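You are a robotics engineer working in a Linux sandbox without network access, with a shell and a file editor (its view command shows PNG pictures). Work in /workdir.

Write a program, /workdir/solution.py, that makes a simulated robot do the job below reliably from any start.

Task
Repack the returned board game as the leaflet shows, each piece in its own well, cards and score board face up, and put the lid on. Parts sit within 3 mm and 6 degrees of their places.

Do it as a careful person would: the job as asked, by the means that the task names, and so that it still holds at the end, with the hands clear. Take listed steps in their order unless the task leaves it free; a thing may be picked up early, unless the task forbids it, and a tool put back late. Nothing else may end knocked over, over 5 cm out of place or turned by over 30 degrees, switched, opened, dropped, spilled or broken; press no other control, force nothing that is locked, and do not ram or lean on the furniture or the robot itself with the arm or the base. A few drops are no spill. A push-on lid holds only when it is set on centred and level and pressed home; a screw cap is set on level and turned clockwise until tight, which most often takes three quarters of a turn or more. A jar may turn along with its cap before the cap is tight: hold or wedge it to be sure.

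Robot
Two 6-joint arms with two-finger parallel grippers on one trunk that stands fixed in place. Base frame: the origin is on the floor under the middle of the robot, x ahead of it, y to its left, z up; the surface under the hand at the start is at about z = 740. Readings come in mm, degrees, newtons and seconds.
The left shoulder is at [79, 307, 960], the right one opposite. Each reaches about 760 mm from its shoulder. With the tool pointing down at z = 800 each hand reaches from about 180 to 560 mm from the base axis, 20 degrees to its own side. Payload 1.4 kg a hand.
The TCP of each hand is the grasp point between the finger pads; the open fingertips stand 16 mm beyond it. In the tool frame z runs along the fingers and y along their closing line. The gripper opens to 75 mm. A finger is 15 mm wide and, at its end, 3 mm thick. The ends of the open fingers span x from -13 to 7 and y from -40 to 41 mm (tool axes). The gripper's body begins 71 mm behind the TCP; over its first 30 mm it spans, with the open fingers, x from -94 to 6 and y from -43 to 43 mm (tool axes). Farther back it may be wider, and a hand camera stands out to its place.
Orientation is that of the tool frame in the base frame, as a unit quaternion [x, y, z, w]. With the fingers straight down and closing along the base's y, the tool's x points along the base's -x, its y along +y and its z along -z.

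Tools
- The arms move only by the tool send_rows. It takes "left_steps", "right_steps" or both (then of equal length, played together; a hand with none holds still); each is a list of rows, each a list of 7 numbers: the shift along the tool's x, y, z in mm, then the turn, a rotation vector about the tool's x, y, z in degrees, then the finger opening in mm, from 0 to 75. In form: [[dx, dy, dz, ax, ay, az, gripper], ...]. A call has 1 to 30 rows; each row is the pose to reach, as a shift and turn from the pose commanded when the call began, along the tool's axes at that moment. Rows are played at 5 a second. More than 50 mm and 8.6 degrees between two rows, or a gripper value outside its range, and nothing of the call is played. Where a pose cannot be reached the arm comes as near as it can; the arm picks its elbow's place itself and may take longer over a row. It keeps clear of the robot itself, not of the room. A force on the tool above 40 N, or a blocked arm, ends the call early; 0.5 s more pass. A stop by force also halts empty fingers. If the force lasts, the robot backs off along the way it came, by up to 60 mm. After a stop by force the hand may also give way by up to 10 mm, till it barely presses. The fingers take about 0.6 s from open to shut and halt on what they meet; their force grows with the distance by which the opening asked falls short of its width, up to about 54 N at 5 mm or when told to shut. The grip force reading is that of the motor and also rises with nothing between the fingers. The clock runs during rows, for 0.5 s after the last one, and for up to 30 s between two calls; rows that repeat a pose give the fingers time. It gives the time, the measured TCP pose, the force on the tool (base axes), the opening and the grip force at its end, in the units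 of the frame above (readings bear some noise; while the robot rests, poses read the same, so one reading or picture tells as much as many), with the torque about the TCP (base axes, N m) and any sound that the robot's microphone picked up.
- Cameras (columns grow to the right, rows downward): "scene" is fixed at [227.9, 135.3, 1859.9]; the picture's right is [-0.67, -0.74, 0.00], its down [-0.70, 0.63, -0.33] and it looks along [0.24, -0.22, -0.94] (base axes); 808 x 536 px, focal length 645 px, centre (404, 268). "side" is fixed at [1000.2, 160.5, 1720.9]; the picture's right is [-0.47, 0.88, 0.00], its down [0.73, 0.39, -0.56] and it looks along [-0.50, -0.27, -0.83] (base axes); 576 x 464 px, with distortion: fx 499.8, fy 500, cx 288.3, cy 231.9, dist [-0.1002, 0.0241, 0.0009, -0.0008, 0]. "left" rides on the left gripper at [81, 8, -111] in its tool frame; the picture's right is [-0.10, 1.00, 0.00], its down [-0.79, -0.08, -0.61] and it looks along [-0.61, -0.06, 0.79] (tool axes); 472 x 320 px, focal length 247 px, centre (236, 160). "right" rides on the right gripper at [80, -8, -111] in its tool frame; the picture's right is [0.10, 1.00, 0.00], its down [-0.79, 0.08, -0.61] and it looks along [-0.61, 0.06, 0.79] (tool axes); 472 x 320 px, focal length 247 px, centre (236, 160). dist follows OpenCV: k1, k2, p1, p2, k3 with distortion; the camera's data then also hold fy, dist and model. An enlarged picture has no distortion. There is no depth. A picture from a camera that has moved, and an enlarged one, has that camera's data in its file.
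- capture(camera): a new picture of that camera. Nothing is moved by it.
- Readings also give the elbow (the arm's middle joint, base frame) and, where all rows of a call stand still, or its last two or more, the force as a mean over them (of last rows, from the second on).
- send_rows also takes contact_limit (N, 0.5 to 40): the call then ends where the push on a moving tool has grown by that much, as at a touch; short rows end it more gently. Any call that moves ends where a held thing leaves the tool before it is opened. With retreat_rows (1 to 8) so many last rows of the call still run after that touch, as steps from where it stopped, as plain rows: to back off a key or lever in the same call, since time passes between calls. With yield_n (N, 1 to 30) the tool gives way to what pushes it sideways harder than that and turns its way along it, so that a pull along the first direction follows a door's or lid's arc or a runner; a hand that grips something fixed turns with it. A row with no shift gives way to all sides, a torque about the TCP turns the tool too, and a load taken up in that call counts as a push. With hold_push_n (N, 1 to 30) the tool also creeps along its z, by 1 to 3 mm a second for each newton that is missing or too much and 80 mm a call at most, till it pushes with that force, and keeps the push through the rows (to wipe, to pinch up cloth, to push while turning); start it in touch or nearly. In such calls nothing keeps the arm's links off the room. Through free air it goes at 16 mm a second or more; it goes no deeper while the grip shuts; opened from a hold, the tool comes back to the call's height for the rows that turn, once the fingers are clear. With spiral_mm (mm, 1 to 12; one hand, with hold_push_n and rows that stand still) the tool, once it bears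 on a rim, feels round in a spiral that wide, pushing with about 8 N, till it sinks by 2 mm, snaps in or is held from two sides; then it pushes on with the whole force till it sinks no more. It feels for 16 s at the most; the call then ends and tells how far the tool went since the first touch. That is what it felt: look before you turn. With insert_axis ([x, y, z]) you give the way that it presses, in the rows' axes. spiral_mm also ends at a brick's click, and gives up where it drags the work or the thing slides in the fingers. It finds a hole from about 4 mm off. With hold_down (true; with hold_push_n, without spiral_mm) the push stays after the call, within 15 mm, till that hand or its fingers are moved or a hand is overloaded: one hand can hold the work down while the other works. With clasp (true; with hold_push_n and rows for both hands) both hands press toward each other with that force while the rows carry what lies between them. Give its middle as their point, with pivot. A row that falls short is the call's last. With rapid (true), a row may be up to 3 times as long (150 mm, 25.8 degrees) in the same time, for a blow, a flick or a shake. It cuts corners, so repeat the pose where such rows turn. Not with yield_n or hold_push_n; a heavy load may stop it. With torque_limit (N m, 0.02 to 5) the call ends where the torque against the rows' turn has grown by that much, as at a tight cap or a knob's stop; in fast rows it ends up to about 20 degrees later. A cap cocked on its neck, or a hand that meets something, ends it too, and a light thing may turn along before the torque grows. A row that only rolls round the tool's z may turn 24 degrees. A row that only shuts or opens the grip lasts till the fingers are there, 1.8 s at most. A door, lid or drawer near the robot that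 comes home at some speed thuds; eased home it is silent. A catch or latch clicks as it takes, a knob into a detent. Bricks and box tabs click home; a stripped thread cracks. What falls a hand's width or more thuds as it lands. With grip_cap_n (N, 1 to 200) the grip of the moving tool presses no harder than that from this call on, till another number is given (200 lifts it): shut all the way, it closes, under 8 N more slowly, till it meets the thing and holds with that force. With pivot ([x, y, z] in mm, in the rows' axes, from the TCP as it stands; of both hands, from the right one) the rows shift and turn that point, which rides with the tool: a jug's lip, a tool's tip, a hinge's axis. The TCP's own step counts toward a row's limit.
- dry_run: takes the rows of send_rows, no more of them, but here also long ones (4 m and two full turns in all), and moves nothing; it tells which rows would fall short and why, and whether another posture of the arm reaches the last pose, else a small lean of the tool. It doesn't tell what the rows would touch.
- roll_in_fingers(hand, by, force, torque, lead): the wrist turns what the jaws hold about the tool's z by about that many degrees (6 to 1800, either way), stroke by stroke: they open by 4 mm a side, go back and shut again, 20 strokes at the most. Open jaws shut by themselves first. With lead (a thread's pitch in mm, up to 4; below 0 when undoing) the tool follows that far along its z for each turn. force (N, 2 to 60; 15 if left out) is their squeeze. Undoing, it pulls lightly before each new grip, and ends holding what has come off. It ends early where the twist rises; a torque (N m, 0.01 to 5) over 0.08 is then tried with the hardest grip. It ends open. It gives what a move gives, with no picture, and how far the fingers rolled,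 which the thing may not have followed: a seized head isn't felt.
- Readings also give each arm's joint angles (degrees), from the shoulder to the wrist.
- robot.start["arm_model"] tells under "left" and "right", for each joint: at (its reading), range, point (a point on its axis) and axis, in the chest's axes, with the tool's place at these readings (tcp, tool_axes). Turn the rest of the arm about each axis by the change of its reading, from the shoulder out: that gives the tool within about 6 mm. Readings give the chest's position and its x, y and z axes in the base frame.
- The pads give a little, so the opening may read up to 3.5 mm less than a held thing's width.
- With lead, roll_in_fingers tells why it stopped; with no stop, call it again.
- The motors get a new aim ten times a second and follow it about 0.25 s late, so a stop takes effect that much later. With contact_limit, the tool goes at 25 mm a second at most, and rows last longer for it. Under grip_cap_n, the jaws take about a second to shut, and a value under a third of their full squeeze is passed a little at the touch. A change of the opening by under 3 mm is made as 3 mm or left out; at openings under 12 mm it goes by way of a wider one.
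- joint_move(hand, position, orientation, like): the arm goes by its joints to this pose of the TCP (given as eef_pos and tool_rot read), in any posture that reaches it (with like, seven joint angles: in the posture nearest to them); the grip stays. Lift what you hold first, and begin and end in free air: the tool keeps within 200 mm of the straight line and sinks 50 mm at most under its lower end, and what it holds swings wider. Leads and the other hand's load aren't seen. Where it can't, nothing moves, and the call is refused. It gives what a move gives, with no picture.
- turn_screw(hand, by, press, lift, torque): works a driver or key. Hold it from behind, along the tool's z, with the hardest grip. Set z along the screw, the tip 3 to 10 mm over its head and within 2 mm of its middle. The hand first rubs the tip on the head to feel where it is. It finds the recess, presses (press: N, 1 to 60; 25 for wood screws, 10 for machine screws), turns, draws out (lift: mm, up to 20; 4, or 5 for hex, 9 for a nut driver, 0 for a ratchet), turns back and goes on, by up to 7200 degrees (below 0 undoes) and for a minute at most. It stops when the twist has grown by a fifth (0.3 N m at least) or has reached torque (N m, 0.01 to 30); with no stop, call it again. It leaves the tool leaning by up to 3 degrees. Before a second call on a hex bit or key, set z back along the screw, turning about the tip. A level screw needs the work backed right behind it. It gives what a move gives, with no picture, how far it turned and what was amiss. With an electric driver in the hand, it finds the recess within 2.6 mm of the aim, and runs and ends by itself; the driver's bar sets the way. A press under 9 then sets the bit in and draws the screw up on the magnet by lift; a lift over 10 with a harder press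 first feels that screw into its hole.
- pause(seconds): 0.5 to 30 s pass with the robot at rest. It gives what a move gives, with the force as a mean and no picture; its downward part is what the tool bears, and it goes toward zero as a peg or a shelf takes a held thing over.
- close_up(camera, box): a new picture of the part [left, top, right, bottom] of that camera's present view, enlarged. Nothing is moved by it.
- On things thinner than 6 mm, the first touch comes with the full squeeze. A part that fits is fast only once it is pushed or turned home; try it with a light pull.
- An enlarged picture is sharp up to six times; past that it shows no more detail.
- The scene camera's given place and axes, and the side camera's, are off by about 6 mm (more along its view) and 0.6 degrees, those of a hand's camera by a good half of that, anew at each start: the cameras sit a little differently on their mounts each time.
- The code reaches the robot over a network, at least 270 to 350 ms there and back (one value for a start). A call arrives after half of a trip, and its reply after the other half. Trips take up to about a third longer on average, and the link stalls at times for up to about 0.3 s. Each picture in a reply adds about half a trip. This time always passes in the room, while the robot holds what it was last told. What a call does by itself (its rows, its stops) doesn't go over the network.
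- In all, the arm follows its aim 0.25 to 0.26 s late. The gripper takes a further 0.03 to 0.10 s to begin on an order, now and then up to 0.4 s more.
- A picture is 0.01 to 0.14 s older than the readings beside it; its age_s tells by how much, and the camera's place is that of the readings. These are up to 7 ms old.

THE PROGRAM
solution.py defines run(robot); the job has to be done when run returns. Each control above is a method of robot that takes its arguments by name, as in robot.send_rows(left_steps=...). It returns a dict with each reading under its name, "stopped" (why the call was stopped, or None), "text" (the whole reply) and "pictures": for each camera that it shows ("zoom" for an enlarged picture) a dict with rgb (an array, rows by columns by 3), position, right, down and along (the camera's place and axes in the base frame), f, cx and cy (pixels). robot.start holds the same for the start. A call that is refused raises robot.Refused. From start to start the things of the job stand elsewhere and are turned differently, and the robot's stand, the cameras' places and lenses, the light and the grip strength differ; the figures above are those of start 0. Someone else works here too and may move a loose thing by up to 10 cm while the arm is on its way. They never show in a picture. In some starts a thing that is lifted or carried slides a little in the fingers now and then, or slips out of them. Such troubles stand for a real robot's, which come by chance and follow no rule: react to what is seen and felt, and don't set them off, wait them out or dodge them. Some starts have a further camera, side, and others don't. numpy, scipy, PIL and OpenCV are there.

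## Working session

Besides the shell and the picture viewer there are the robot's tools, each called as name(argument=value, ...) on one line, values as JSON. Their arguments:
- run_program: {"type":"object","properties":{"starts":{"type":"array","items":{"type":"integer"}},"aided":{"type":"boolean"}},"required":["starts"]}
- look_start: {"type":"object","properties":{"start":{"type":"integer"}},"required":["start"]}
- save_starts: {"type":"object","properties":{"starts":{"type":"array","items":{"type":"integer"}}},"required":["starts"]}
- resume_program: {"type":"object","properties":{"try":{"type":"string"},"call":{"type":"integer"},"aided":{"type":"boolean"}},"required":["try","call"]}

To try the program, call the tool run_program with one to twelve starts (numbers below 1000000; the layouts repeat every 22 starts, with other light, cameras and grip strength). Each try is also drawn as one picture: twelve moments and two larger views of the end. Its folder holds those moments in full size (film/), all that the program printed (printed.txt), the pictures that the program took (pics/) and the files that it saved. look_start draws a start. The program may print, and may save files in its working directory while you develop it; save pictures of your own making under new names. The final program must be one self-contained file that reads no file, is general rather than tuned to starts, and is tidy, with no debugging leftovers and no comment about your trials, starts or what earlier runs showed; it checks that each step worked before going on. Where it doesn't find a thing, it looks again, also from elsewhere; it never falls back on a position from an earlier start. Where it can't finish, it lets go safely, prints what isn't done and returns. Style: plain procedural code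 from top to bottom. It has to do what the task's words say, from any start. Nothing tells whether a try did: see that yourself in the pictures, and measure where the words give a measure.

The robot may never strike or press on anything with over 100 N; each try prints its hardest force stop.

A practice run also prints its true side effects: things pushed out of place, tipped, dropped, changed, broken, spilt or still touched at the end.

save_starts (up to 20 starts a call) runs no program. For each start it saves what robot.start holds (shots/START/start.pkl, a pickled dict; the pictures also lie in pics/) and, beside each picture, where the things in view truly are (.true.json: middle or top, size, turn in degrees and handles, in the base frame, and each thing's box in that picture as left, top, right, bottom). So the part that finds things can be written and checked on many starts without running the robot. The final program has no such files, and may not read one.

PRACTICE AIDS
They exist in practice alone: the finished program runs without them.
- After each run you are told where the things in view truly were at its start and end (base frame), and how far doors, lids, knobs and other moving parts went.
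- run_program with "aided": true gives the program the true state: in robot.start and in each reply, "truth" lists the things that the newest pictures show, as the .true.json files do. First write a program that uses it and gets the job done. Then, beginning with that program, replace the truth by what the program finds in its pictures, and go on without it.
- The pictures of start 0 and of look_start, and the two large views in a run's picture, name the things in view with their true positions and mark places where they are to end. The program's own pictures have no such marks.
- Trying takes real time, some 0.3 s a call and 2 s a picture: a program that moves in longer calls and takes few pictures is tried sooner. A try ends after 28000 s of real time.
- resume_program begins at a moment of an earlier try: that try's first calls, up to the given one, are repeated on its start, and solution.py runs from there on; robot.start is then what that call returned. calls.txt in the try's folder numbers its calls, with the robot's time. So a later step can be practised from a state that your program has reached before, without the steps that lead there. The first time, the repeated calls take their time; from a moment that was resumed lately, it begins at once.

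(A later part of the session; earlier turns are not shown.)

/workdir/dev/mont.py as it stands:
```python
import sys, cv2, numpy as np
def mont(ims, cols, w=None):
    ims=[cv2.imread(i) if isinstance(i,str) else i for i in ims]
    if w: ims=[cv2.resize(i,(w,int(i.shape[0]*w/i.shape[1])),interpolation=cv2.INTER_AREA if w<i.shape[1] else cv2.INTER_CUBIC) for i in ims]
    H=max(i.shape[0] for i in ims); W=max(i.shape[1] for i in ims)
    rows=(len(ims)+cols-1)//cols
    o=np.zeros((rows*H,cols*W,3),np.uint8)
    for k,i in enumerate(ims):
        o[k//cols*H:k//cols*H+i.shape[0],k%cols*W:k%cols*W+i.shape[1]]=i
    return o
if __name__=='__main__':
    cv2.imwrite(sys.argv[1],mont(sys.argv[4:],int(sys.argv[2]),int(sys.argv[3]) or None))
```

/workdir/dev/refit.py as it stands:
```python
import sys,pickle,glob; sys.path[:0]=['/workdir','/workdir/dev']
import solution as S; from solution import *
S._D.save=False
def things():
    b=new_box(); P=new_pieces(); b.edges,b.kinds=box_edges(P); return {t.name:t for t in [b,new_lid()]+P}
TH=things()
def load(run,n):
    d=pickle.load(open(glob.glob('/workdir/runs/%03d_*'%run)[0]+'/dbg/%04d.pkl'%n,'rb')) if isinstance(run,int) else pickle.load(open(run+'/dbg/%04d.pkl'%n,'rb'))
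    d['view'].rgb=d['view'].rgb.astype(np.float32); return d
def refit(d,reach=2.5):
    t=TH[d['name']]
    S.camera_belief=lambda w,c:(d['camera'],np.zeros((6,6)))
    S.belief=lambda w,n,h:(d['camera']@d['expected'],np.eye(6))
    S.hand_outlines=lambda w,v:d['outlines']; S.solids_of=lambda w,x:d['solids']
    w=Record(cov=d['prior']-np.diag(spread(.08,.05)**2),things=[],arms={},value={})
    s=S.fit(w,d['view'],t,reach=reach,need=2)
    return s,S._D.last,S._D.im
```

```bash
cd /workdir && grep -n "search" runs/035_start8/log.txt | cut -c1-260 | head -16; grep -n "PACK score" -A60 runs/035_start14/log.txt | cut -c1-200; grep -h "SEAT score" runs/03[1-5]*/log.txt
```

```text
1:search scene box [451. -36. 740.] -> box 0.85 [('box', 0.85), ('lid', 0.38)]
3:search scene lid [ 571. -312.  756.] -> lid 0.75 [('lid', 0.75)]
5:search scene tub [609. 116. 753.] -> tub 0.8 [('tub', 0.8), ('yellow pawn', 0.46), ('tub', 0.46), ('yellow pawn', 0.44)]
7:search scene timer [292.33 -14.67 775.  ] -> timer 0.75 [('timer', 0.75), ('green pawn', 0.44), ('green pawn', 0.49)]
9:search scene purple cards [667. 246. 749.] -> purple cards 0.8 [('purple cards', 0.8)]
11:search scene orange cards [397. 174. 749.] -> orange cards 0.81 [('orange cards', 0.81)]
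13:search scene green pawn [583. 206. 756.] -> green pawn 0.93 [('green pawn', 0.93), ('green pawn', 0.65)]
15:search scene yellow pawn [551. 364. 756.] -> yellow pawn 0.89 [('yellow pawn', 0.89)]
17:search scene score board [ 343. -264.  746.] -> score board 0.7 [('score board', 0.7)]
19:search scene blue pawn [325. 264. 756.] -> blue pawn 0.85 [('blue pawn', 0.85), ('blue pawn', 0.5), ('blue pawn', 0.44)]
21:search scene first die [567.  56. 749.] -> first die 0.73 [('first die', 0.73), ('second die', 0.73), ('red pawn', 0.56), ('red pawn', 0.44)]
23:search scene red pawn [701.  -28.  747.6] -> red pawn 0.58 [('red pawn', 0.58), ('second die', 0.52)]
25:search scene second die [505. 202. 749.] -> second die 0.55 [('second die', 0.55)]
55:search left second die [485. 182. 749.] -> second die 0.76 [('second die', 0.76)]
128:search scene timer [414.56 322.67 751.  ] -> timer 0.83 [('timer', 0.83)]
155:search scene orange cards [319. 162. 749.] -> orange cards 0.82 [('orange cards', 0.82)]
551:PACK score board 0.1 right 0.0 t=1004/570
552-  again score board [0.72, 0.72] [1.0, 1.0, 1.0]
553-  fit 306 right score board f331 n136 share 1.00 step [ 1.22 -1.04 -0.15] [-0.07 -0.06 -0.06] chi 0.7 
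554-  fit 307 right score board f309 n132 share 1.00 step [ 1.34 -0.2  -0.23] [-0.06 -0.11  0.03] chi 1.0 
555-  fit 308 right score board f291 n131 share 0.90 step [ 0.17  0.34 -0.12] [0.08 0.05 0.07] chi 1.2 
556-  grip error [ 0.04  0.71 -0.52  0.09 -0.66  0.11]
557-  width 49.6 50
558-  fit 309 right score board f247 n101 share 0.90 step [-1.82  4.27 -0.97] [0.37 0.23 0.05] chi 2.4 
559-  slide? 0.89 0.9 92 91 [ 4.57  0.52  1.    0.01  0.44 -0.06] 3.7
560-SLID [ 4.57  0.52  1.    0.01  0.44 -0.06] t=1030/579
561-  fit 310 right score board f247 n100 share 0.90 step [-0.17  0.36  0.14] [-0.07 -0.   -0.  ] chi 0.2 
562-  slide? 0.89 0.9 89 90 [ 0.4   0.03 -0.14  0.03 -0.06  0.  ] 0.3
563-  fit 311 right score board f247 n100 share 0.89 step [-0.05  0.16  0.08] [-0.02 -0.01  0.01] chi 0.3 
564-  fit 312 right score board f247 n97 share 1.00 step [ 0.59 -0.72  0.3 ] [-0.02 -0.02 -0.18] chi 1.9 
565-  slide? 1.0 1.0 98 97 [ 0.72 -0.54 -0.28  0.02  0.02  0.19] 3.0
566-  fit 313 right score board f247 n98 share 1.00 step [ 0.54 -0.73  0.24] [-0.01 -0.02 -0.15] chi 3.5 
567-  fit 314 right box f322 n172 share 0.93 step [0.5  0.96 0.52] [ 0.1  -0.19  0.19] chi 1.5 
568-  fit 315 right box f308 n171 share 0.88 step [-0.01  1.6   0.29] [ 0.18 -0.15  0.14] chi 1.9 
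569-  fit 316 right score board f247 n98 share 0.99 step [ 0.16 -0.58 -0.14] [ 0.45 -0.05 -0.03] chi 1.4 
570-  fit 317 right box f247 n181 share 0.76 step [0.76 1.08 0.55] [ 0.15 -0.16  0.05] chi 1.4 
571-  look [ 0.    1.31 -0.16] [ 0.93 -0.39  0.5 ] [ 3.6  4.7 -1.5]
572-  fit 318 right score board f247 n98 share 0.99 step [ 0.12 -0.34 -0.04] [ 0.17 -0.04 -0.  ] chi 0.9 
573-  fit 319 right box f247 n183 share 0.79 step [0.5  1.07 0.49] [ 0.14 -0.13  0.06] chi 1.3 
574-  look [ 0.18  1.68 -0.21] [0.45 0.26 0.75] [ 6.4  6.9 -2.1]
575-  fit 320 right score board f247 n99 share 0.95 step [ 0.04 -0.34 -0.12] [ 0.22 -0.04 -0.02] chi 0.7 
576-  fit 321 right box f247 n170 share 0.89 step [ 0.01  0.59 -0.09] [ 0.05 -0.04  0.11] chi 0.9 
577-  look [ 0.38  2.1  -0.41] [ 0.09  0.44 -4.59] [ 0.1 -0.6  2.6]
578-  fit 322 right box f330 n203 share 0.86 step [-0.4   0.86  0.6 ] [ 0.09 -0.    0.17] chi 1.4 
579-  fit 323 right box f326 n196 share 0.83 step [-0.08  0.07  0.07] [ 0.   -0.01  0.03] chi 0.5 
580-  fit 324 right score board f326 n134 share 0.90 step [-0.55  0.41  0.4 ] [ 2.5   0.09 -0.23] chi 2.6 
581-SEAT score board True 0.9 [-0.41 -0.55  0.36] t=1065/599
582-== state 593
583-CLASP inf {'left': 0, 'right': 0} [ 559.9  -162.93  756.02] -82.99445497959195 t=1065/599
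584-PULL lid right 50 [ 559.9  -162.93] [ 490. -100.] 22.0 t=1065/601
585-  again lid [0.75, 0.75] [0.72, 0.66, 0.72]
586-  fit 325 right lid f340 n222 share 0.72 step [-1.29  0.45  1.93] [ 0.53 -0.82  0.2 ] chi 3.7 
587-  fit 326 right lid f301 n219 share 0.71 step [2.03 0.81 1.1 ] [ 0.16 -0.51 -0.07] chi 2.2 
588-  again lid [0.73, 0.8] [0.82, 0.82, 0.82]
589-  fit 327 scene lid f1686 n277 share 0.82 step [0.75 4.03 1.07] [-0.25  0.08  3.7 ] chi 1.4 
590-== state 605
591-CLASP 0.3 {'left': 12, 'right': 12} [ 508.43 -109.56  756.05] -85.52345142043141 t=1095/612
592-  fit 328 scene box f2083 n466 share 0.98 step [-0.55  1.58  0.03] [0.27 0.12 0.01] chi 3.0 
593-  again lid [0.71, 0.69] [0.93, 0.93, 0.93]
594-  fit 329 left lid f401 n149 share 0.93 step [0.11 1.78 0.63] [-0.15 -0.03  0.04] chi 1.2 
595-  again lid [0.71, 0.78] [1.0, 1.0, 1.0]
596-  fit 330 right lid f396 n151 share 1.00 step [-1.03 -0.51 -0.31] [ 0.21  0.2  -0.1 ] chi 1.3 
597-  fit 331 left lid f363 n106 share 0.78 step [ 0.   -1.17 -0.05] [-0.05 -0.03 -0.08] chi 0.9 
598-  fit 332 right lid f358 n119 share 0.97 step [-0.94  2.23  0.06] [0.1  0.1  0.27] chi 2.3 
599-  play left t=1127 err [-0.2  10.38  2.64] F [-8.2, 10.1, 5.7] 
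600-  fit 333 scene lid f2151 n188 share 0.79 step [ 1.59 -2.32 -0.12] [ 0.07  0.22 -0.5 ] chi 1.6 
601-  fit 334 scene box f2151 n49 share 1.00 step [ 0.02 -0.04  0.04] [0.01 0.01 0.01] chi 0.5 
602-  fit 335 left lid f247 n101 share 0.84 step [-1.94 -2.46  0.93] [-0.43  0.18 -0.29] chi 0.7 
603-  fit 336 right lid f247 n114 share 0.95 step [-1.97  4.93  1.66] [0.5  0.17 0.39] chi 1.4 
604-LID [116.43 196.11 -18.64  -0.37   0.14   3.57] [[-8.2, 10.1, 5.7], [5.1, -6.6, 0.9]] [-0.13 -0.02 -0.    0.07  0.44  0.03] [-0.33  0.   -0.   -0.12  0.52 -0.09] t=1127/625
605-  play left t=1134 err [-1.79 10.29 -0.86] F [-10.3, 9.5, -1.2] 
606-  fit 337 scene lid f2020 n184 share 0.79 step [-0.23 -1.03  0.18] [ 0.19  0.97 -0.02] chi 1.9 
607-  fit 338 scene box f2020 n48 share 0.96 step [ 0.03  0.01 -0.08] [ 0.03 -0.    0.02] chi 0.7 
608-  fit 339 left lid f247 n106 share 0.79 step [0.46 0.3  0.18] [-0.86 -0.06  0.05] chi 1.9 
609-  fit 340 right lid f247 n113 share 0.87 step [-0.67  0.96 -0.1 ] [-0.12 -0.06  0.28] chi 0.9 
610-LID [117.97 196.51  53.37  -1.15   0.34   3.9 ] [[-10.3, 9.5, -1.2], [10.7, -2.4, -1.4]] [-0.02 -0.04 -0.01  0.16  0.7   0.09] [-0.46  0.01 -0.   -0.11  0.46  0.02] t=1134/629
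611-  fit 341 scene lid f1983 n213 share 0.91 step [-0.57 -0.99 -0.45] [ 0.1   1.3  -0.43] chi 0.8 
SEAT score board True 0.97 [-0.35  0.8  -0.24] t=1094/570
SEAT score board True 0.96 [-0.41 -0.01 -0.24] t=830/406
SEAT score board True 1.0 [ 0.67 -1.07 -0.68] t=996/478
SEAT score board True 1.0 [ 0.3  -0.72 -0.47] t=968/432
SEAT score board True 0.94 [-0.6  -0.03  1.07] t=997/451
SEAT score board True 0.76 [ 1.3  -0.49  0.47] t=1030/559
SEAT score board True 0.9 [-0.41 -0.55  0.36] t=1065/599
SEAT score board True 1.0 [0.03 0.52 0.06] t=990/556
SEAT score board True 0.99 [ 0.2   0.58 -0.46] t=968/517
```

```bash
cd /workdir && sed -n 21,26p runs/035_start8/log.txt | cut -c1-200; python dev/mont.py v/a.png 2 640 runs/035_start8/dbg/0012.jpg runs/035_start14/dbg/0309.jpg runs/035_start14/dbg/0320.jpg runs/035_start14/dbg/0324.jpg
```

```text
search scene first die [567.  56. 749.] -> first die 0.73 [('first die', 0.73), ('second die', 0.73), ('red pawn', 0.56), ('red pawn', 0.44)]
  fit 11 scene first die f3146 n101 share 0.74 step [ 0.04 -0.08 -0.01] [ 0.02  0.01 -1.01] chi 0.2 
search scene red pawn [701.  -28.  747.6] -> red pawn 0.58 [('red pawn', 0.58), ('second die', 0.52)]
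  fit 12 scene red pawn f3149 n116 share 0.42 step [-0.35  0.41 -0.02] [-0.31  0.21 -3.62] chi 0.4 
search scene second die [505. 202. 749.] -> second die 0.55 [('second die', 0.55)]
  fit 13 left box f247 n622 share 0.79 step [ -1.55 -15.94   2.6 ] [-1.96 -0.54 -0.9 ] chi 0.9 
```

View /workdir/v/a.png

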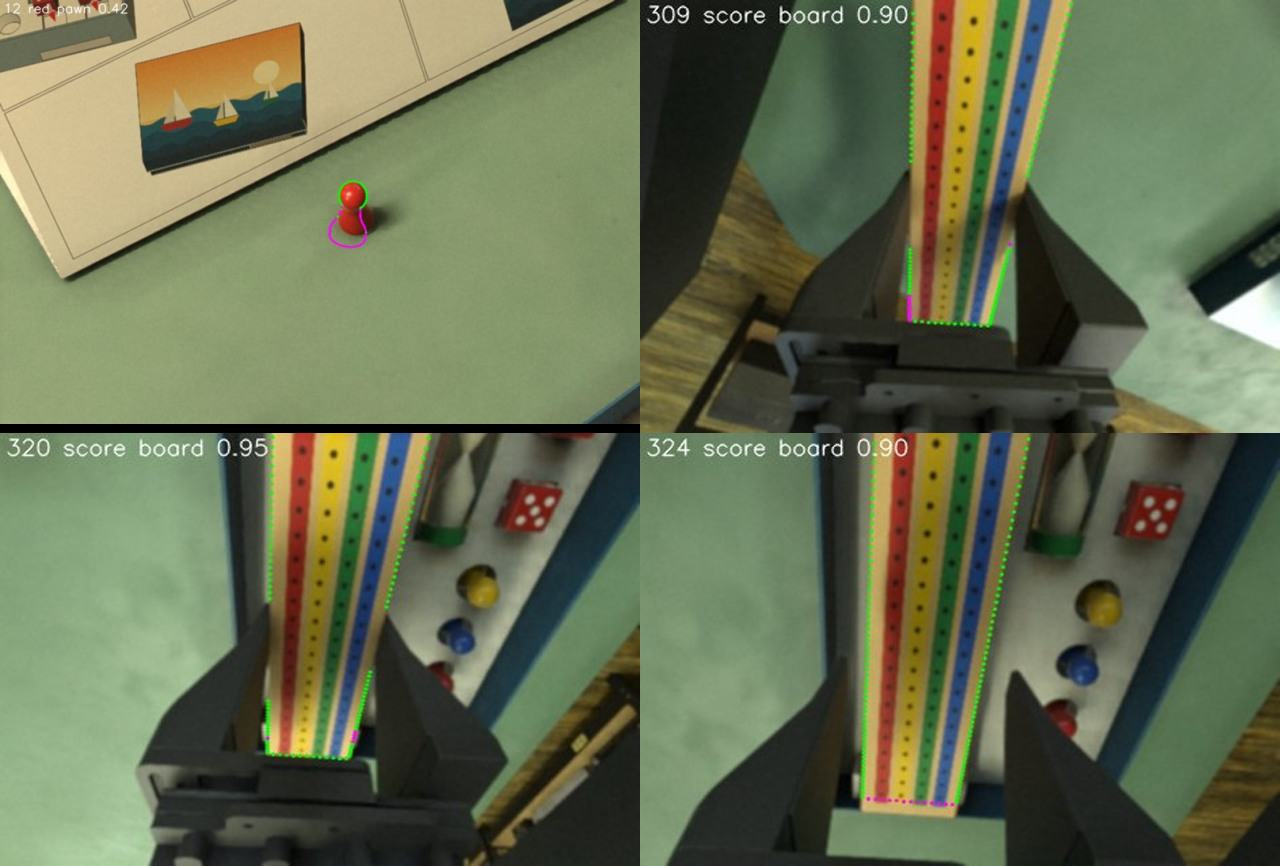

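```bash
cd /workdir && grep -h -B1 "SEAT score" runs/03[1-5]*/log.txt | grep fit | cut -c1-140; grep -h "PACK score" runs/03[1-5]*/log.txt; cat > dev/tt.py <<'E'
from refit import *
ims=[]
for n in (309,320):
    d=load('/workdir/runs/035_start14',n)
    im=np.clip(d['view'].rgb[...,::-1]*1.6,0,255).astype(np.uint8).copy()
    im=cv2.resize(im,None,fx=2,fy=2)
    for o in d['outlines']:
        cv2.polylines(im,[cv2.convexHull(np.round(o*2).astype(np.int32))],True,(0,255,255),1)
    ims.append(im); print(d['mount'])
cv2.imwrite('/workdir/v/a.png',np.hstack(ims))
E
python dev/tt.py
```

```text
  fit 442 right score board f314 n129 share 0.97 step [ 0.81  0.35 -0.27] [ 0.83 -0.01 -0.07] chi 1.2 
  fit 327 right score board f294 n138 share 0.96 step [-0.    0.42 -0.28] [ 0.92  0.28 -0.11] chi 1.1 
  fit 344 right score board f318 n131 share 1.00 step [-1.08 -0.68 -0.77] [ 0.75 -0.01  0.  ] chi 1.8 
  fit 317 right score board f309 n128 share 1.00 step [-0.74 -0.3  -0.52] [ 0.94 -0.12  0.15] chi 1.4 
  fit 341 right score board f302 n131 share 0.94 step [-0.02  0.62  1.16] [-2.01  0.14 -0.21] chi 2.6 
  fit 330 right score board f294 n124 share 0.76 step [0.5  1.32 0.5 ] [ 0.26 -0.31 -0.28] chi 1.6 
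  fit 324 right score board f326 n134 share 0.90 step [-0.55  0.41  0.4 ] [ 2.5   0.09 -0.23] chi 2.6 
  fit 347 right score board f315 n132 share 1.00 step [-0.53  0.02  0.07] [-0.12  0.17 -0.17] chi 0.6 
  fit 333 right score board f309 n133 share 0.99 step [ 0.59 -0.21 -0.5 ] [ 0.41 -0.12  0.18] chi 1.0 
PACK score board 0.0 right 0.0 t=1035/544
PACK score board 0.4 right 10.0 t=779/383
PACK score board inf None None t=894/426
PACK score board 0.0 right 0.0 t=950/453
PACK score board 0.4 right 0.0 t=884/391
PACK score board 0.0 right 0.0 t=946/428
PACK score board 0.9 right 10.0 t=970/535
PACK score board 0.1 right 0.0 t=1004/570
PACK score board 0.0 right 0.0 t=926/526
PACK score board 0.0 right 0.0 t=908/488
[[   0.1    -0.79   -0.6    83.1 ]
 [   1.      0.08    0.06  -11.42]
 [  -0.     -0.61    0.8  -116.77]
 [   0.      0.      0.      1.  ]]
[[   0.1    -0.79   -0.6    83.15]
 [   1.      0.08    0.06  -11.53]
 [  -0.01   -0.61    0.79 -116.69]
 [   0.      0.      0.      1.  ]]
```

View /workdir/v/a.png

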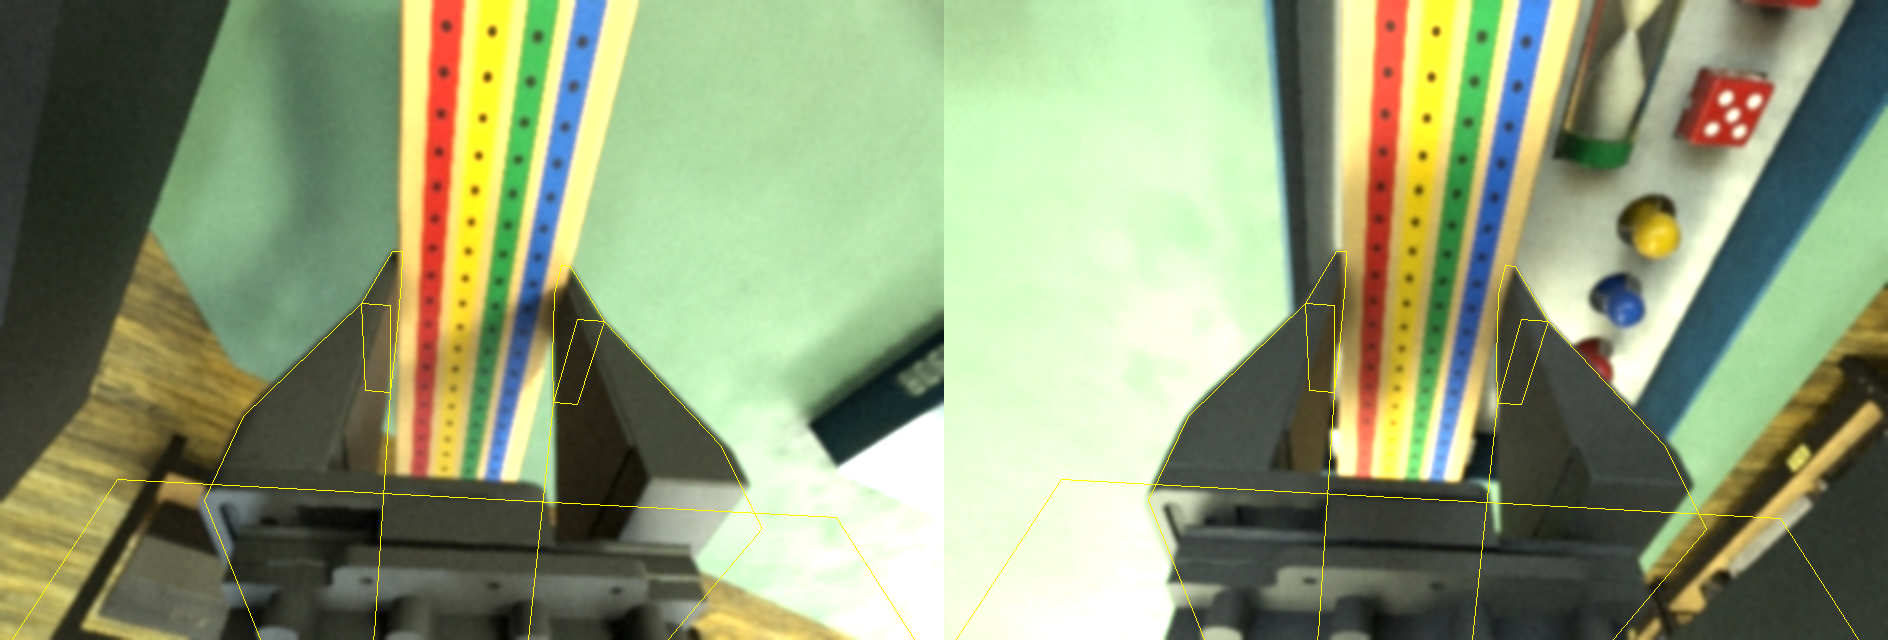

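```bash
cd /workdir && ls runs/035_start14/film runs/035_start5/film; grep -n "t=10[0-9][0-9]" runs/035_start14/log.txt | head -5; grep -n "== state" runs/035_start14/log.txt | tail -6; sed -n 560,593p runs/035_start14/calls.txt | cut -c1-120
```

```text
runs/035_start14/film:
00_0s.png
01_88s.png
02_150s.png
03_298s.png
04_487s.png
05_619s.png
06_755s.png
07_850s.png
08_1075s.png
09_1227s.png
10_1323s.png
11_1413s.png

runs/035_start5/film:
00_0s.png
01_57s.png
02_115s.png
03_178s.png
04_255s.png
05_378s.png
06_565s.png
07_636s.png
08_747s.png
09_840s.png
10_979s.png
11_1117s.png
550:SEAT yellow pawn True 0.97 [0.3  1.06 0.27] t=1004/570
551:PACK score board 0.1 right 0.0 t=1004/570
560:SLID [ 4.57  0.52  1.    0.01  0.44 -0.06] t=1030/579
581:SEAT score board True 0.9 [-0.41 -0.55  0.36] t=1065/599
583:CLASP inf {'left': 0, 'right': 0} [ 559.9  -162.93  756.02] -82.99445497959195 t=1065/599
516:== state 538
582:== state 593
590:== state 605
666:== state 671
717:== state 733
754:== state 777
560 1017.3 s capture
561 1017.9 s close_up
562 1021.4 s send_rows
563 1021.7 s close_up
564 1023.9 s send_rows
565 1024.4 s close_up
566 1026.9 s send_rows
567 1028.8 s send_rows
568 1030.1 s send_rows
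569 1030.5 s capture
570 1032.0 s send_rows
571 1032.5 s capture
572 1039.0 s send_rows
573 1039.3 s capture
574 1040.1 s close_up
575 1042.0 s send_rows
576 1042.4 s close_up
577 1044.2 s send_rows
578 1045.5 s send_rows
579 1046.8 s send_rows
580 1047.4 s capture
581 1048.9 s send_rows
582 1050.3 s send_rows
583 1051.8 s send_rows
584 1052.2 s capture
585 1054.0 s send_rows
586 1055.8 s send_rows
587 1056.2 s capture
588 1058.6 s send_rows
589 1060.1 s send_rows
590 1062.4 s send_rows
591 1065.0 s send_rows
592 1065.4 s close_up
593 1066.0 s close_up
```

```bash
cd /workdir && grep -h -A1 "^search" runs/03[1-5]*/log.txt | grep "  fit" | awk '{n=$4" "$5; for(i=1;i<=NF;i++) if($i=="share") print $(i+1), $3, n}' | sort -n | head -30; sed -n 1,200p dev/fake.py | head -80; cat dev/f.sh
```

```text
0.07 scene yellow pawn
0.42 scene lid f2125
0.42 scene lid f2125
0.42 scene red pawn
0.54 scene purple cards
0.57 left tub f1083
0.60 scene score board
0.70 scene score board
0.73 scene score board
0.74 scene first die
0.74 scene first die
0.74 scene first die
0.77 scene first die
0.77 scene second die
0.77 scene second die
0.77 scene second die
0.78 scene first die
0.78 scene lid f2644
0.78 scene lid f2644
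0.78 scene second die
0.78 scene tub f3147
0.79 left box f247
0.79 scene first die
0.79 scene first die
0.79 scene lid f1810
0.79 scene second die
0.79 scene second die
0.80 scene first die
0.80 scene first die
0.80 scene first die
"""planning-only test: things are teleported"""
import sys,pickle,time; sys.path[:0]=['/workdir','/workdir/dev']
from solution import *
import solution as S, lay
from mont import mont
S._D.save=False
class Fake:
    def __init__(s,st): s.start=st
def world(s,rng=None):
    st=pickle.load(open(f'/workdir/shots/{s%22}/start.pkl','rb')); w=new_world(Fake(st)); L=list(lay.LAY[s%22]); w.leaflet=pickle.load(open('/workdir/dev/leaflets.pkl','rb'))[s%22]
    for t in w.things:
        key={'cards':'pack'}.get(t.name.split()[-1],t.name.split()[-1]); x=[x for x in L if x['name'].endswith(key)][0]; L.remove(x)
        suppose(w,t,on_table(*x['centre'][:2],x['yaw']*DEG)@t.rests[0],flat_spread(1,1))
    return w
log=[]
def tilt(T): return '%+d'%(np.degrees(np.arcsin(-T[2,0])))
def pick_up(w,h,p,g):
    c,P=way_to_thing(w,h,p,pose_of(w,p),g); log.append('%s:%s%s'%(p.name[:3],h[0],tilt(P@g[0]))); p.g=g
def put_down(w,p,P): log.append('>'+'^'*int(round(tipping(p,P,pose_of(w,p))/1.57))); suppose(w,p,P,flat_spread(1,1))
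def insert(w,p): p.packed=True; follow_box(w)
S.see_held=S.inspect=lambda *a:0
def drag_box(w,way,h,g): log.append('DRAG%s%d'%(h[0],len(way))); suppose(w,w.box,way[-1],flat_spread(1,1))
def lift_lid_on(w,t): log.append('LID %.1f %s'%(clasp_plan(w,pose_of(w,w.lid))[0],list(t.values()))); w.lid.packed=True
class Pulled(Exception): pass
_dp=S.dragging_plan
def dp(w,t,way,g,o,s=0):
    r=_dp(w,t,way,g,o,s)
    if r and t is not w.box: suppose(w,t,way[r[2]-1],flat_spread(1,1)); log.append('PULL%s%d %s'%(r[0][0],r[2],way[r[2]-1][:2,3].round())); raise Pulled
    return r
S.pick_up,S.put_down,S.insert,S.drag_box,S.lift_lid_on,S.press_lid,S.dragging_plan=pick_up,put_down,insert,drag_box,lift_lid_on,(lambda w:0),dp
if __name__=='__main__':
  for s in map(int,sys.argv[1:]):
    w=world(s); log.clear(); t0=time.time()
    try:
        for k in range(40):
            try: next_step(w)
            except Pulled: pass
            if w.lid.packed: break
        else: log.append('LOOP')
    except Trouble as e: log.append('TROUBLE '+str(e))
    print(s,'%.0fs'%(time.time()-t0),pose_of(w,w.box)[:2,3].round(),' '.join(log).replace(' >','>')[:420],flush=True)
export OMP_NUM_THREADS=1 OPENBLAS_NUM_THREADS=1; cd /workdir
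(timeout 550 python dev/fake.py $1 > /tmp/a 2>&1 & timeout 550 python dev/fake.py $2 > /tmp/b 2>&1; wait; cat /tmp/a /tmp/b | sed 's/ [a-z]*:[lr][-+][012]*0 / /g; s/ [a-z]*:[lr][-+][012]*0 / /g;s/ [a-z]*:[lr][-+][012]*0 / /g' | cut -c1-230)
```

```bash
cd /workdir && grep -B2 -A3 "scene yellow pawn.*share 0.07" runs/03[1-5]*/log.txt | cut -c1-250; cat dev/rep.py; grep -n "share 0.07" runs/03[1-5]*/log.txt | head -3 | cut -c1-100
```

```text
runs/035_start15/log.txt-  fit 11 scene second die f4246 n146 share 0.90 step [ 0.1   0.37 -0.31] [-0.06  0.    3.45] chi 0.6 
runs/035_start15/log.txt-search scene yellow pawn [533. 476. 756.] -> yellow pawn 0.58 [('yellow pawn', 0.52), ('yellow pawn', 0.58)]
runs/035_start15/log.txt:  fit 12 scene yellow pawn f4251 n177 share 0.07 step [-0.48 -2.36 -0.02] [ 0.18 -0.54 -5.43] chi 0.6 REJECT
runs/035_start15/log.txt-search scene red pawn [683.   2. 756.] -> red pawn 0.85 [('red pawn', 0.85), ('red pawn', 0.47), ('red pawn', 0.47)]
runs/035_start15/log.txt-  fit 13 scene red pawn f4246 n108 share 0.94 step [0.06 0.03 0.  ] [-0.    0.   -0.01] chi 0.0 
runs/035_start15/log.txt-  fit 14 left box f247 n617 share 0.91 step [ 0.97  2.98 -5.76] [ 1.29  1.33 -2.2 ] chi 1.2 
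def rep(p,*pairs):
    s=open(p).read()
    for a,b in zip(pairs[::2],pairs[1::2]):
        assert a in s,(p,a); s=s.replace(a,b)
    open(p,'w').write(s)
def cut(p,a,b,new):
    s=open(p).read(); i=s.index(a); j=s.index(b,i) if b else len(s); open(p,'w').write(s[:i]+new+s[j:])
runs/035_start15/log.txt:24:  fit 12 scene yellow pawn f4251 n177 share 0.07 step [-0.48 -2.36 -0.02
runs/035_start16/log.txt:100:  fit 55 right box f292 n483 share 0.07 step [-3.1  2.5  0.3] [ 0.05 -0
```

```bash
cd /workdir && grep -n "yellow pawn" runs/035_start15/log.txt | cut -c1-200 | head; python dev/mont.py v/a.png 1 640 runs/035_start15/dbg/0012.jpg
```

```text
5:search scene tub [369. 224. 753.] -> tub 0.92 [('tub', 0.92), ('yellow pawn', 0.43), ('yellow pawn', 0.41), ('tub', 0.37)]
23:search scene yellow pawn [533. 476. 756.] -> yellow pawn 0.58 [('yellow pawn', 0.52), ('yellow pawn', 0.58)]
24:  fit 12 scene yellow pawn f4251 n177 share 0.07 step [-0.48 -2.36 -0.02] [ 0.18 -0.54 -5.43] chi 0.6 REJECT
69:    yellow pawn (array([530.5 , 500.25, 747.6 ]), np.float64(109.1), np.float64(-0.1)) 
232:    yellow pawn (array([530.5 , 500.25, 747.6 ]), np.float64(109.1), np.float64(-0.1)) 
354:    yellow pawn (array([530.5 , 500.25, 747.6 ]), np.float64(109.1), np.float64(-0.1)) 
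423:    yellow pawn (array([530.5 , 500.25, 747.6 ]), np.float64(109.1), np.float64(-0.1)) 
538:PACK yellow pawn inf None None t=847/485
539:STAGE yellow pawn 14.1 left [410.  400.  747.6] t=847/485
540:  again yellow pawn [0.83, 0.81] [0.35, 0.33, 0.34]
```

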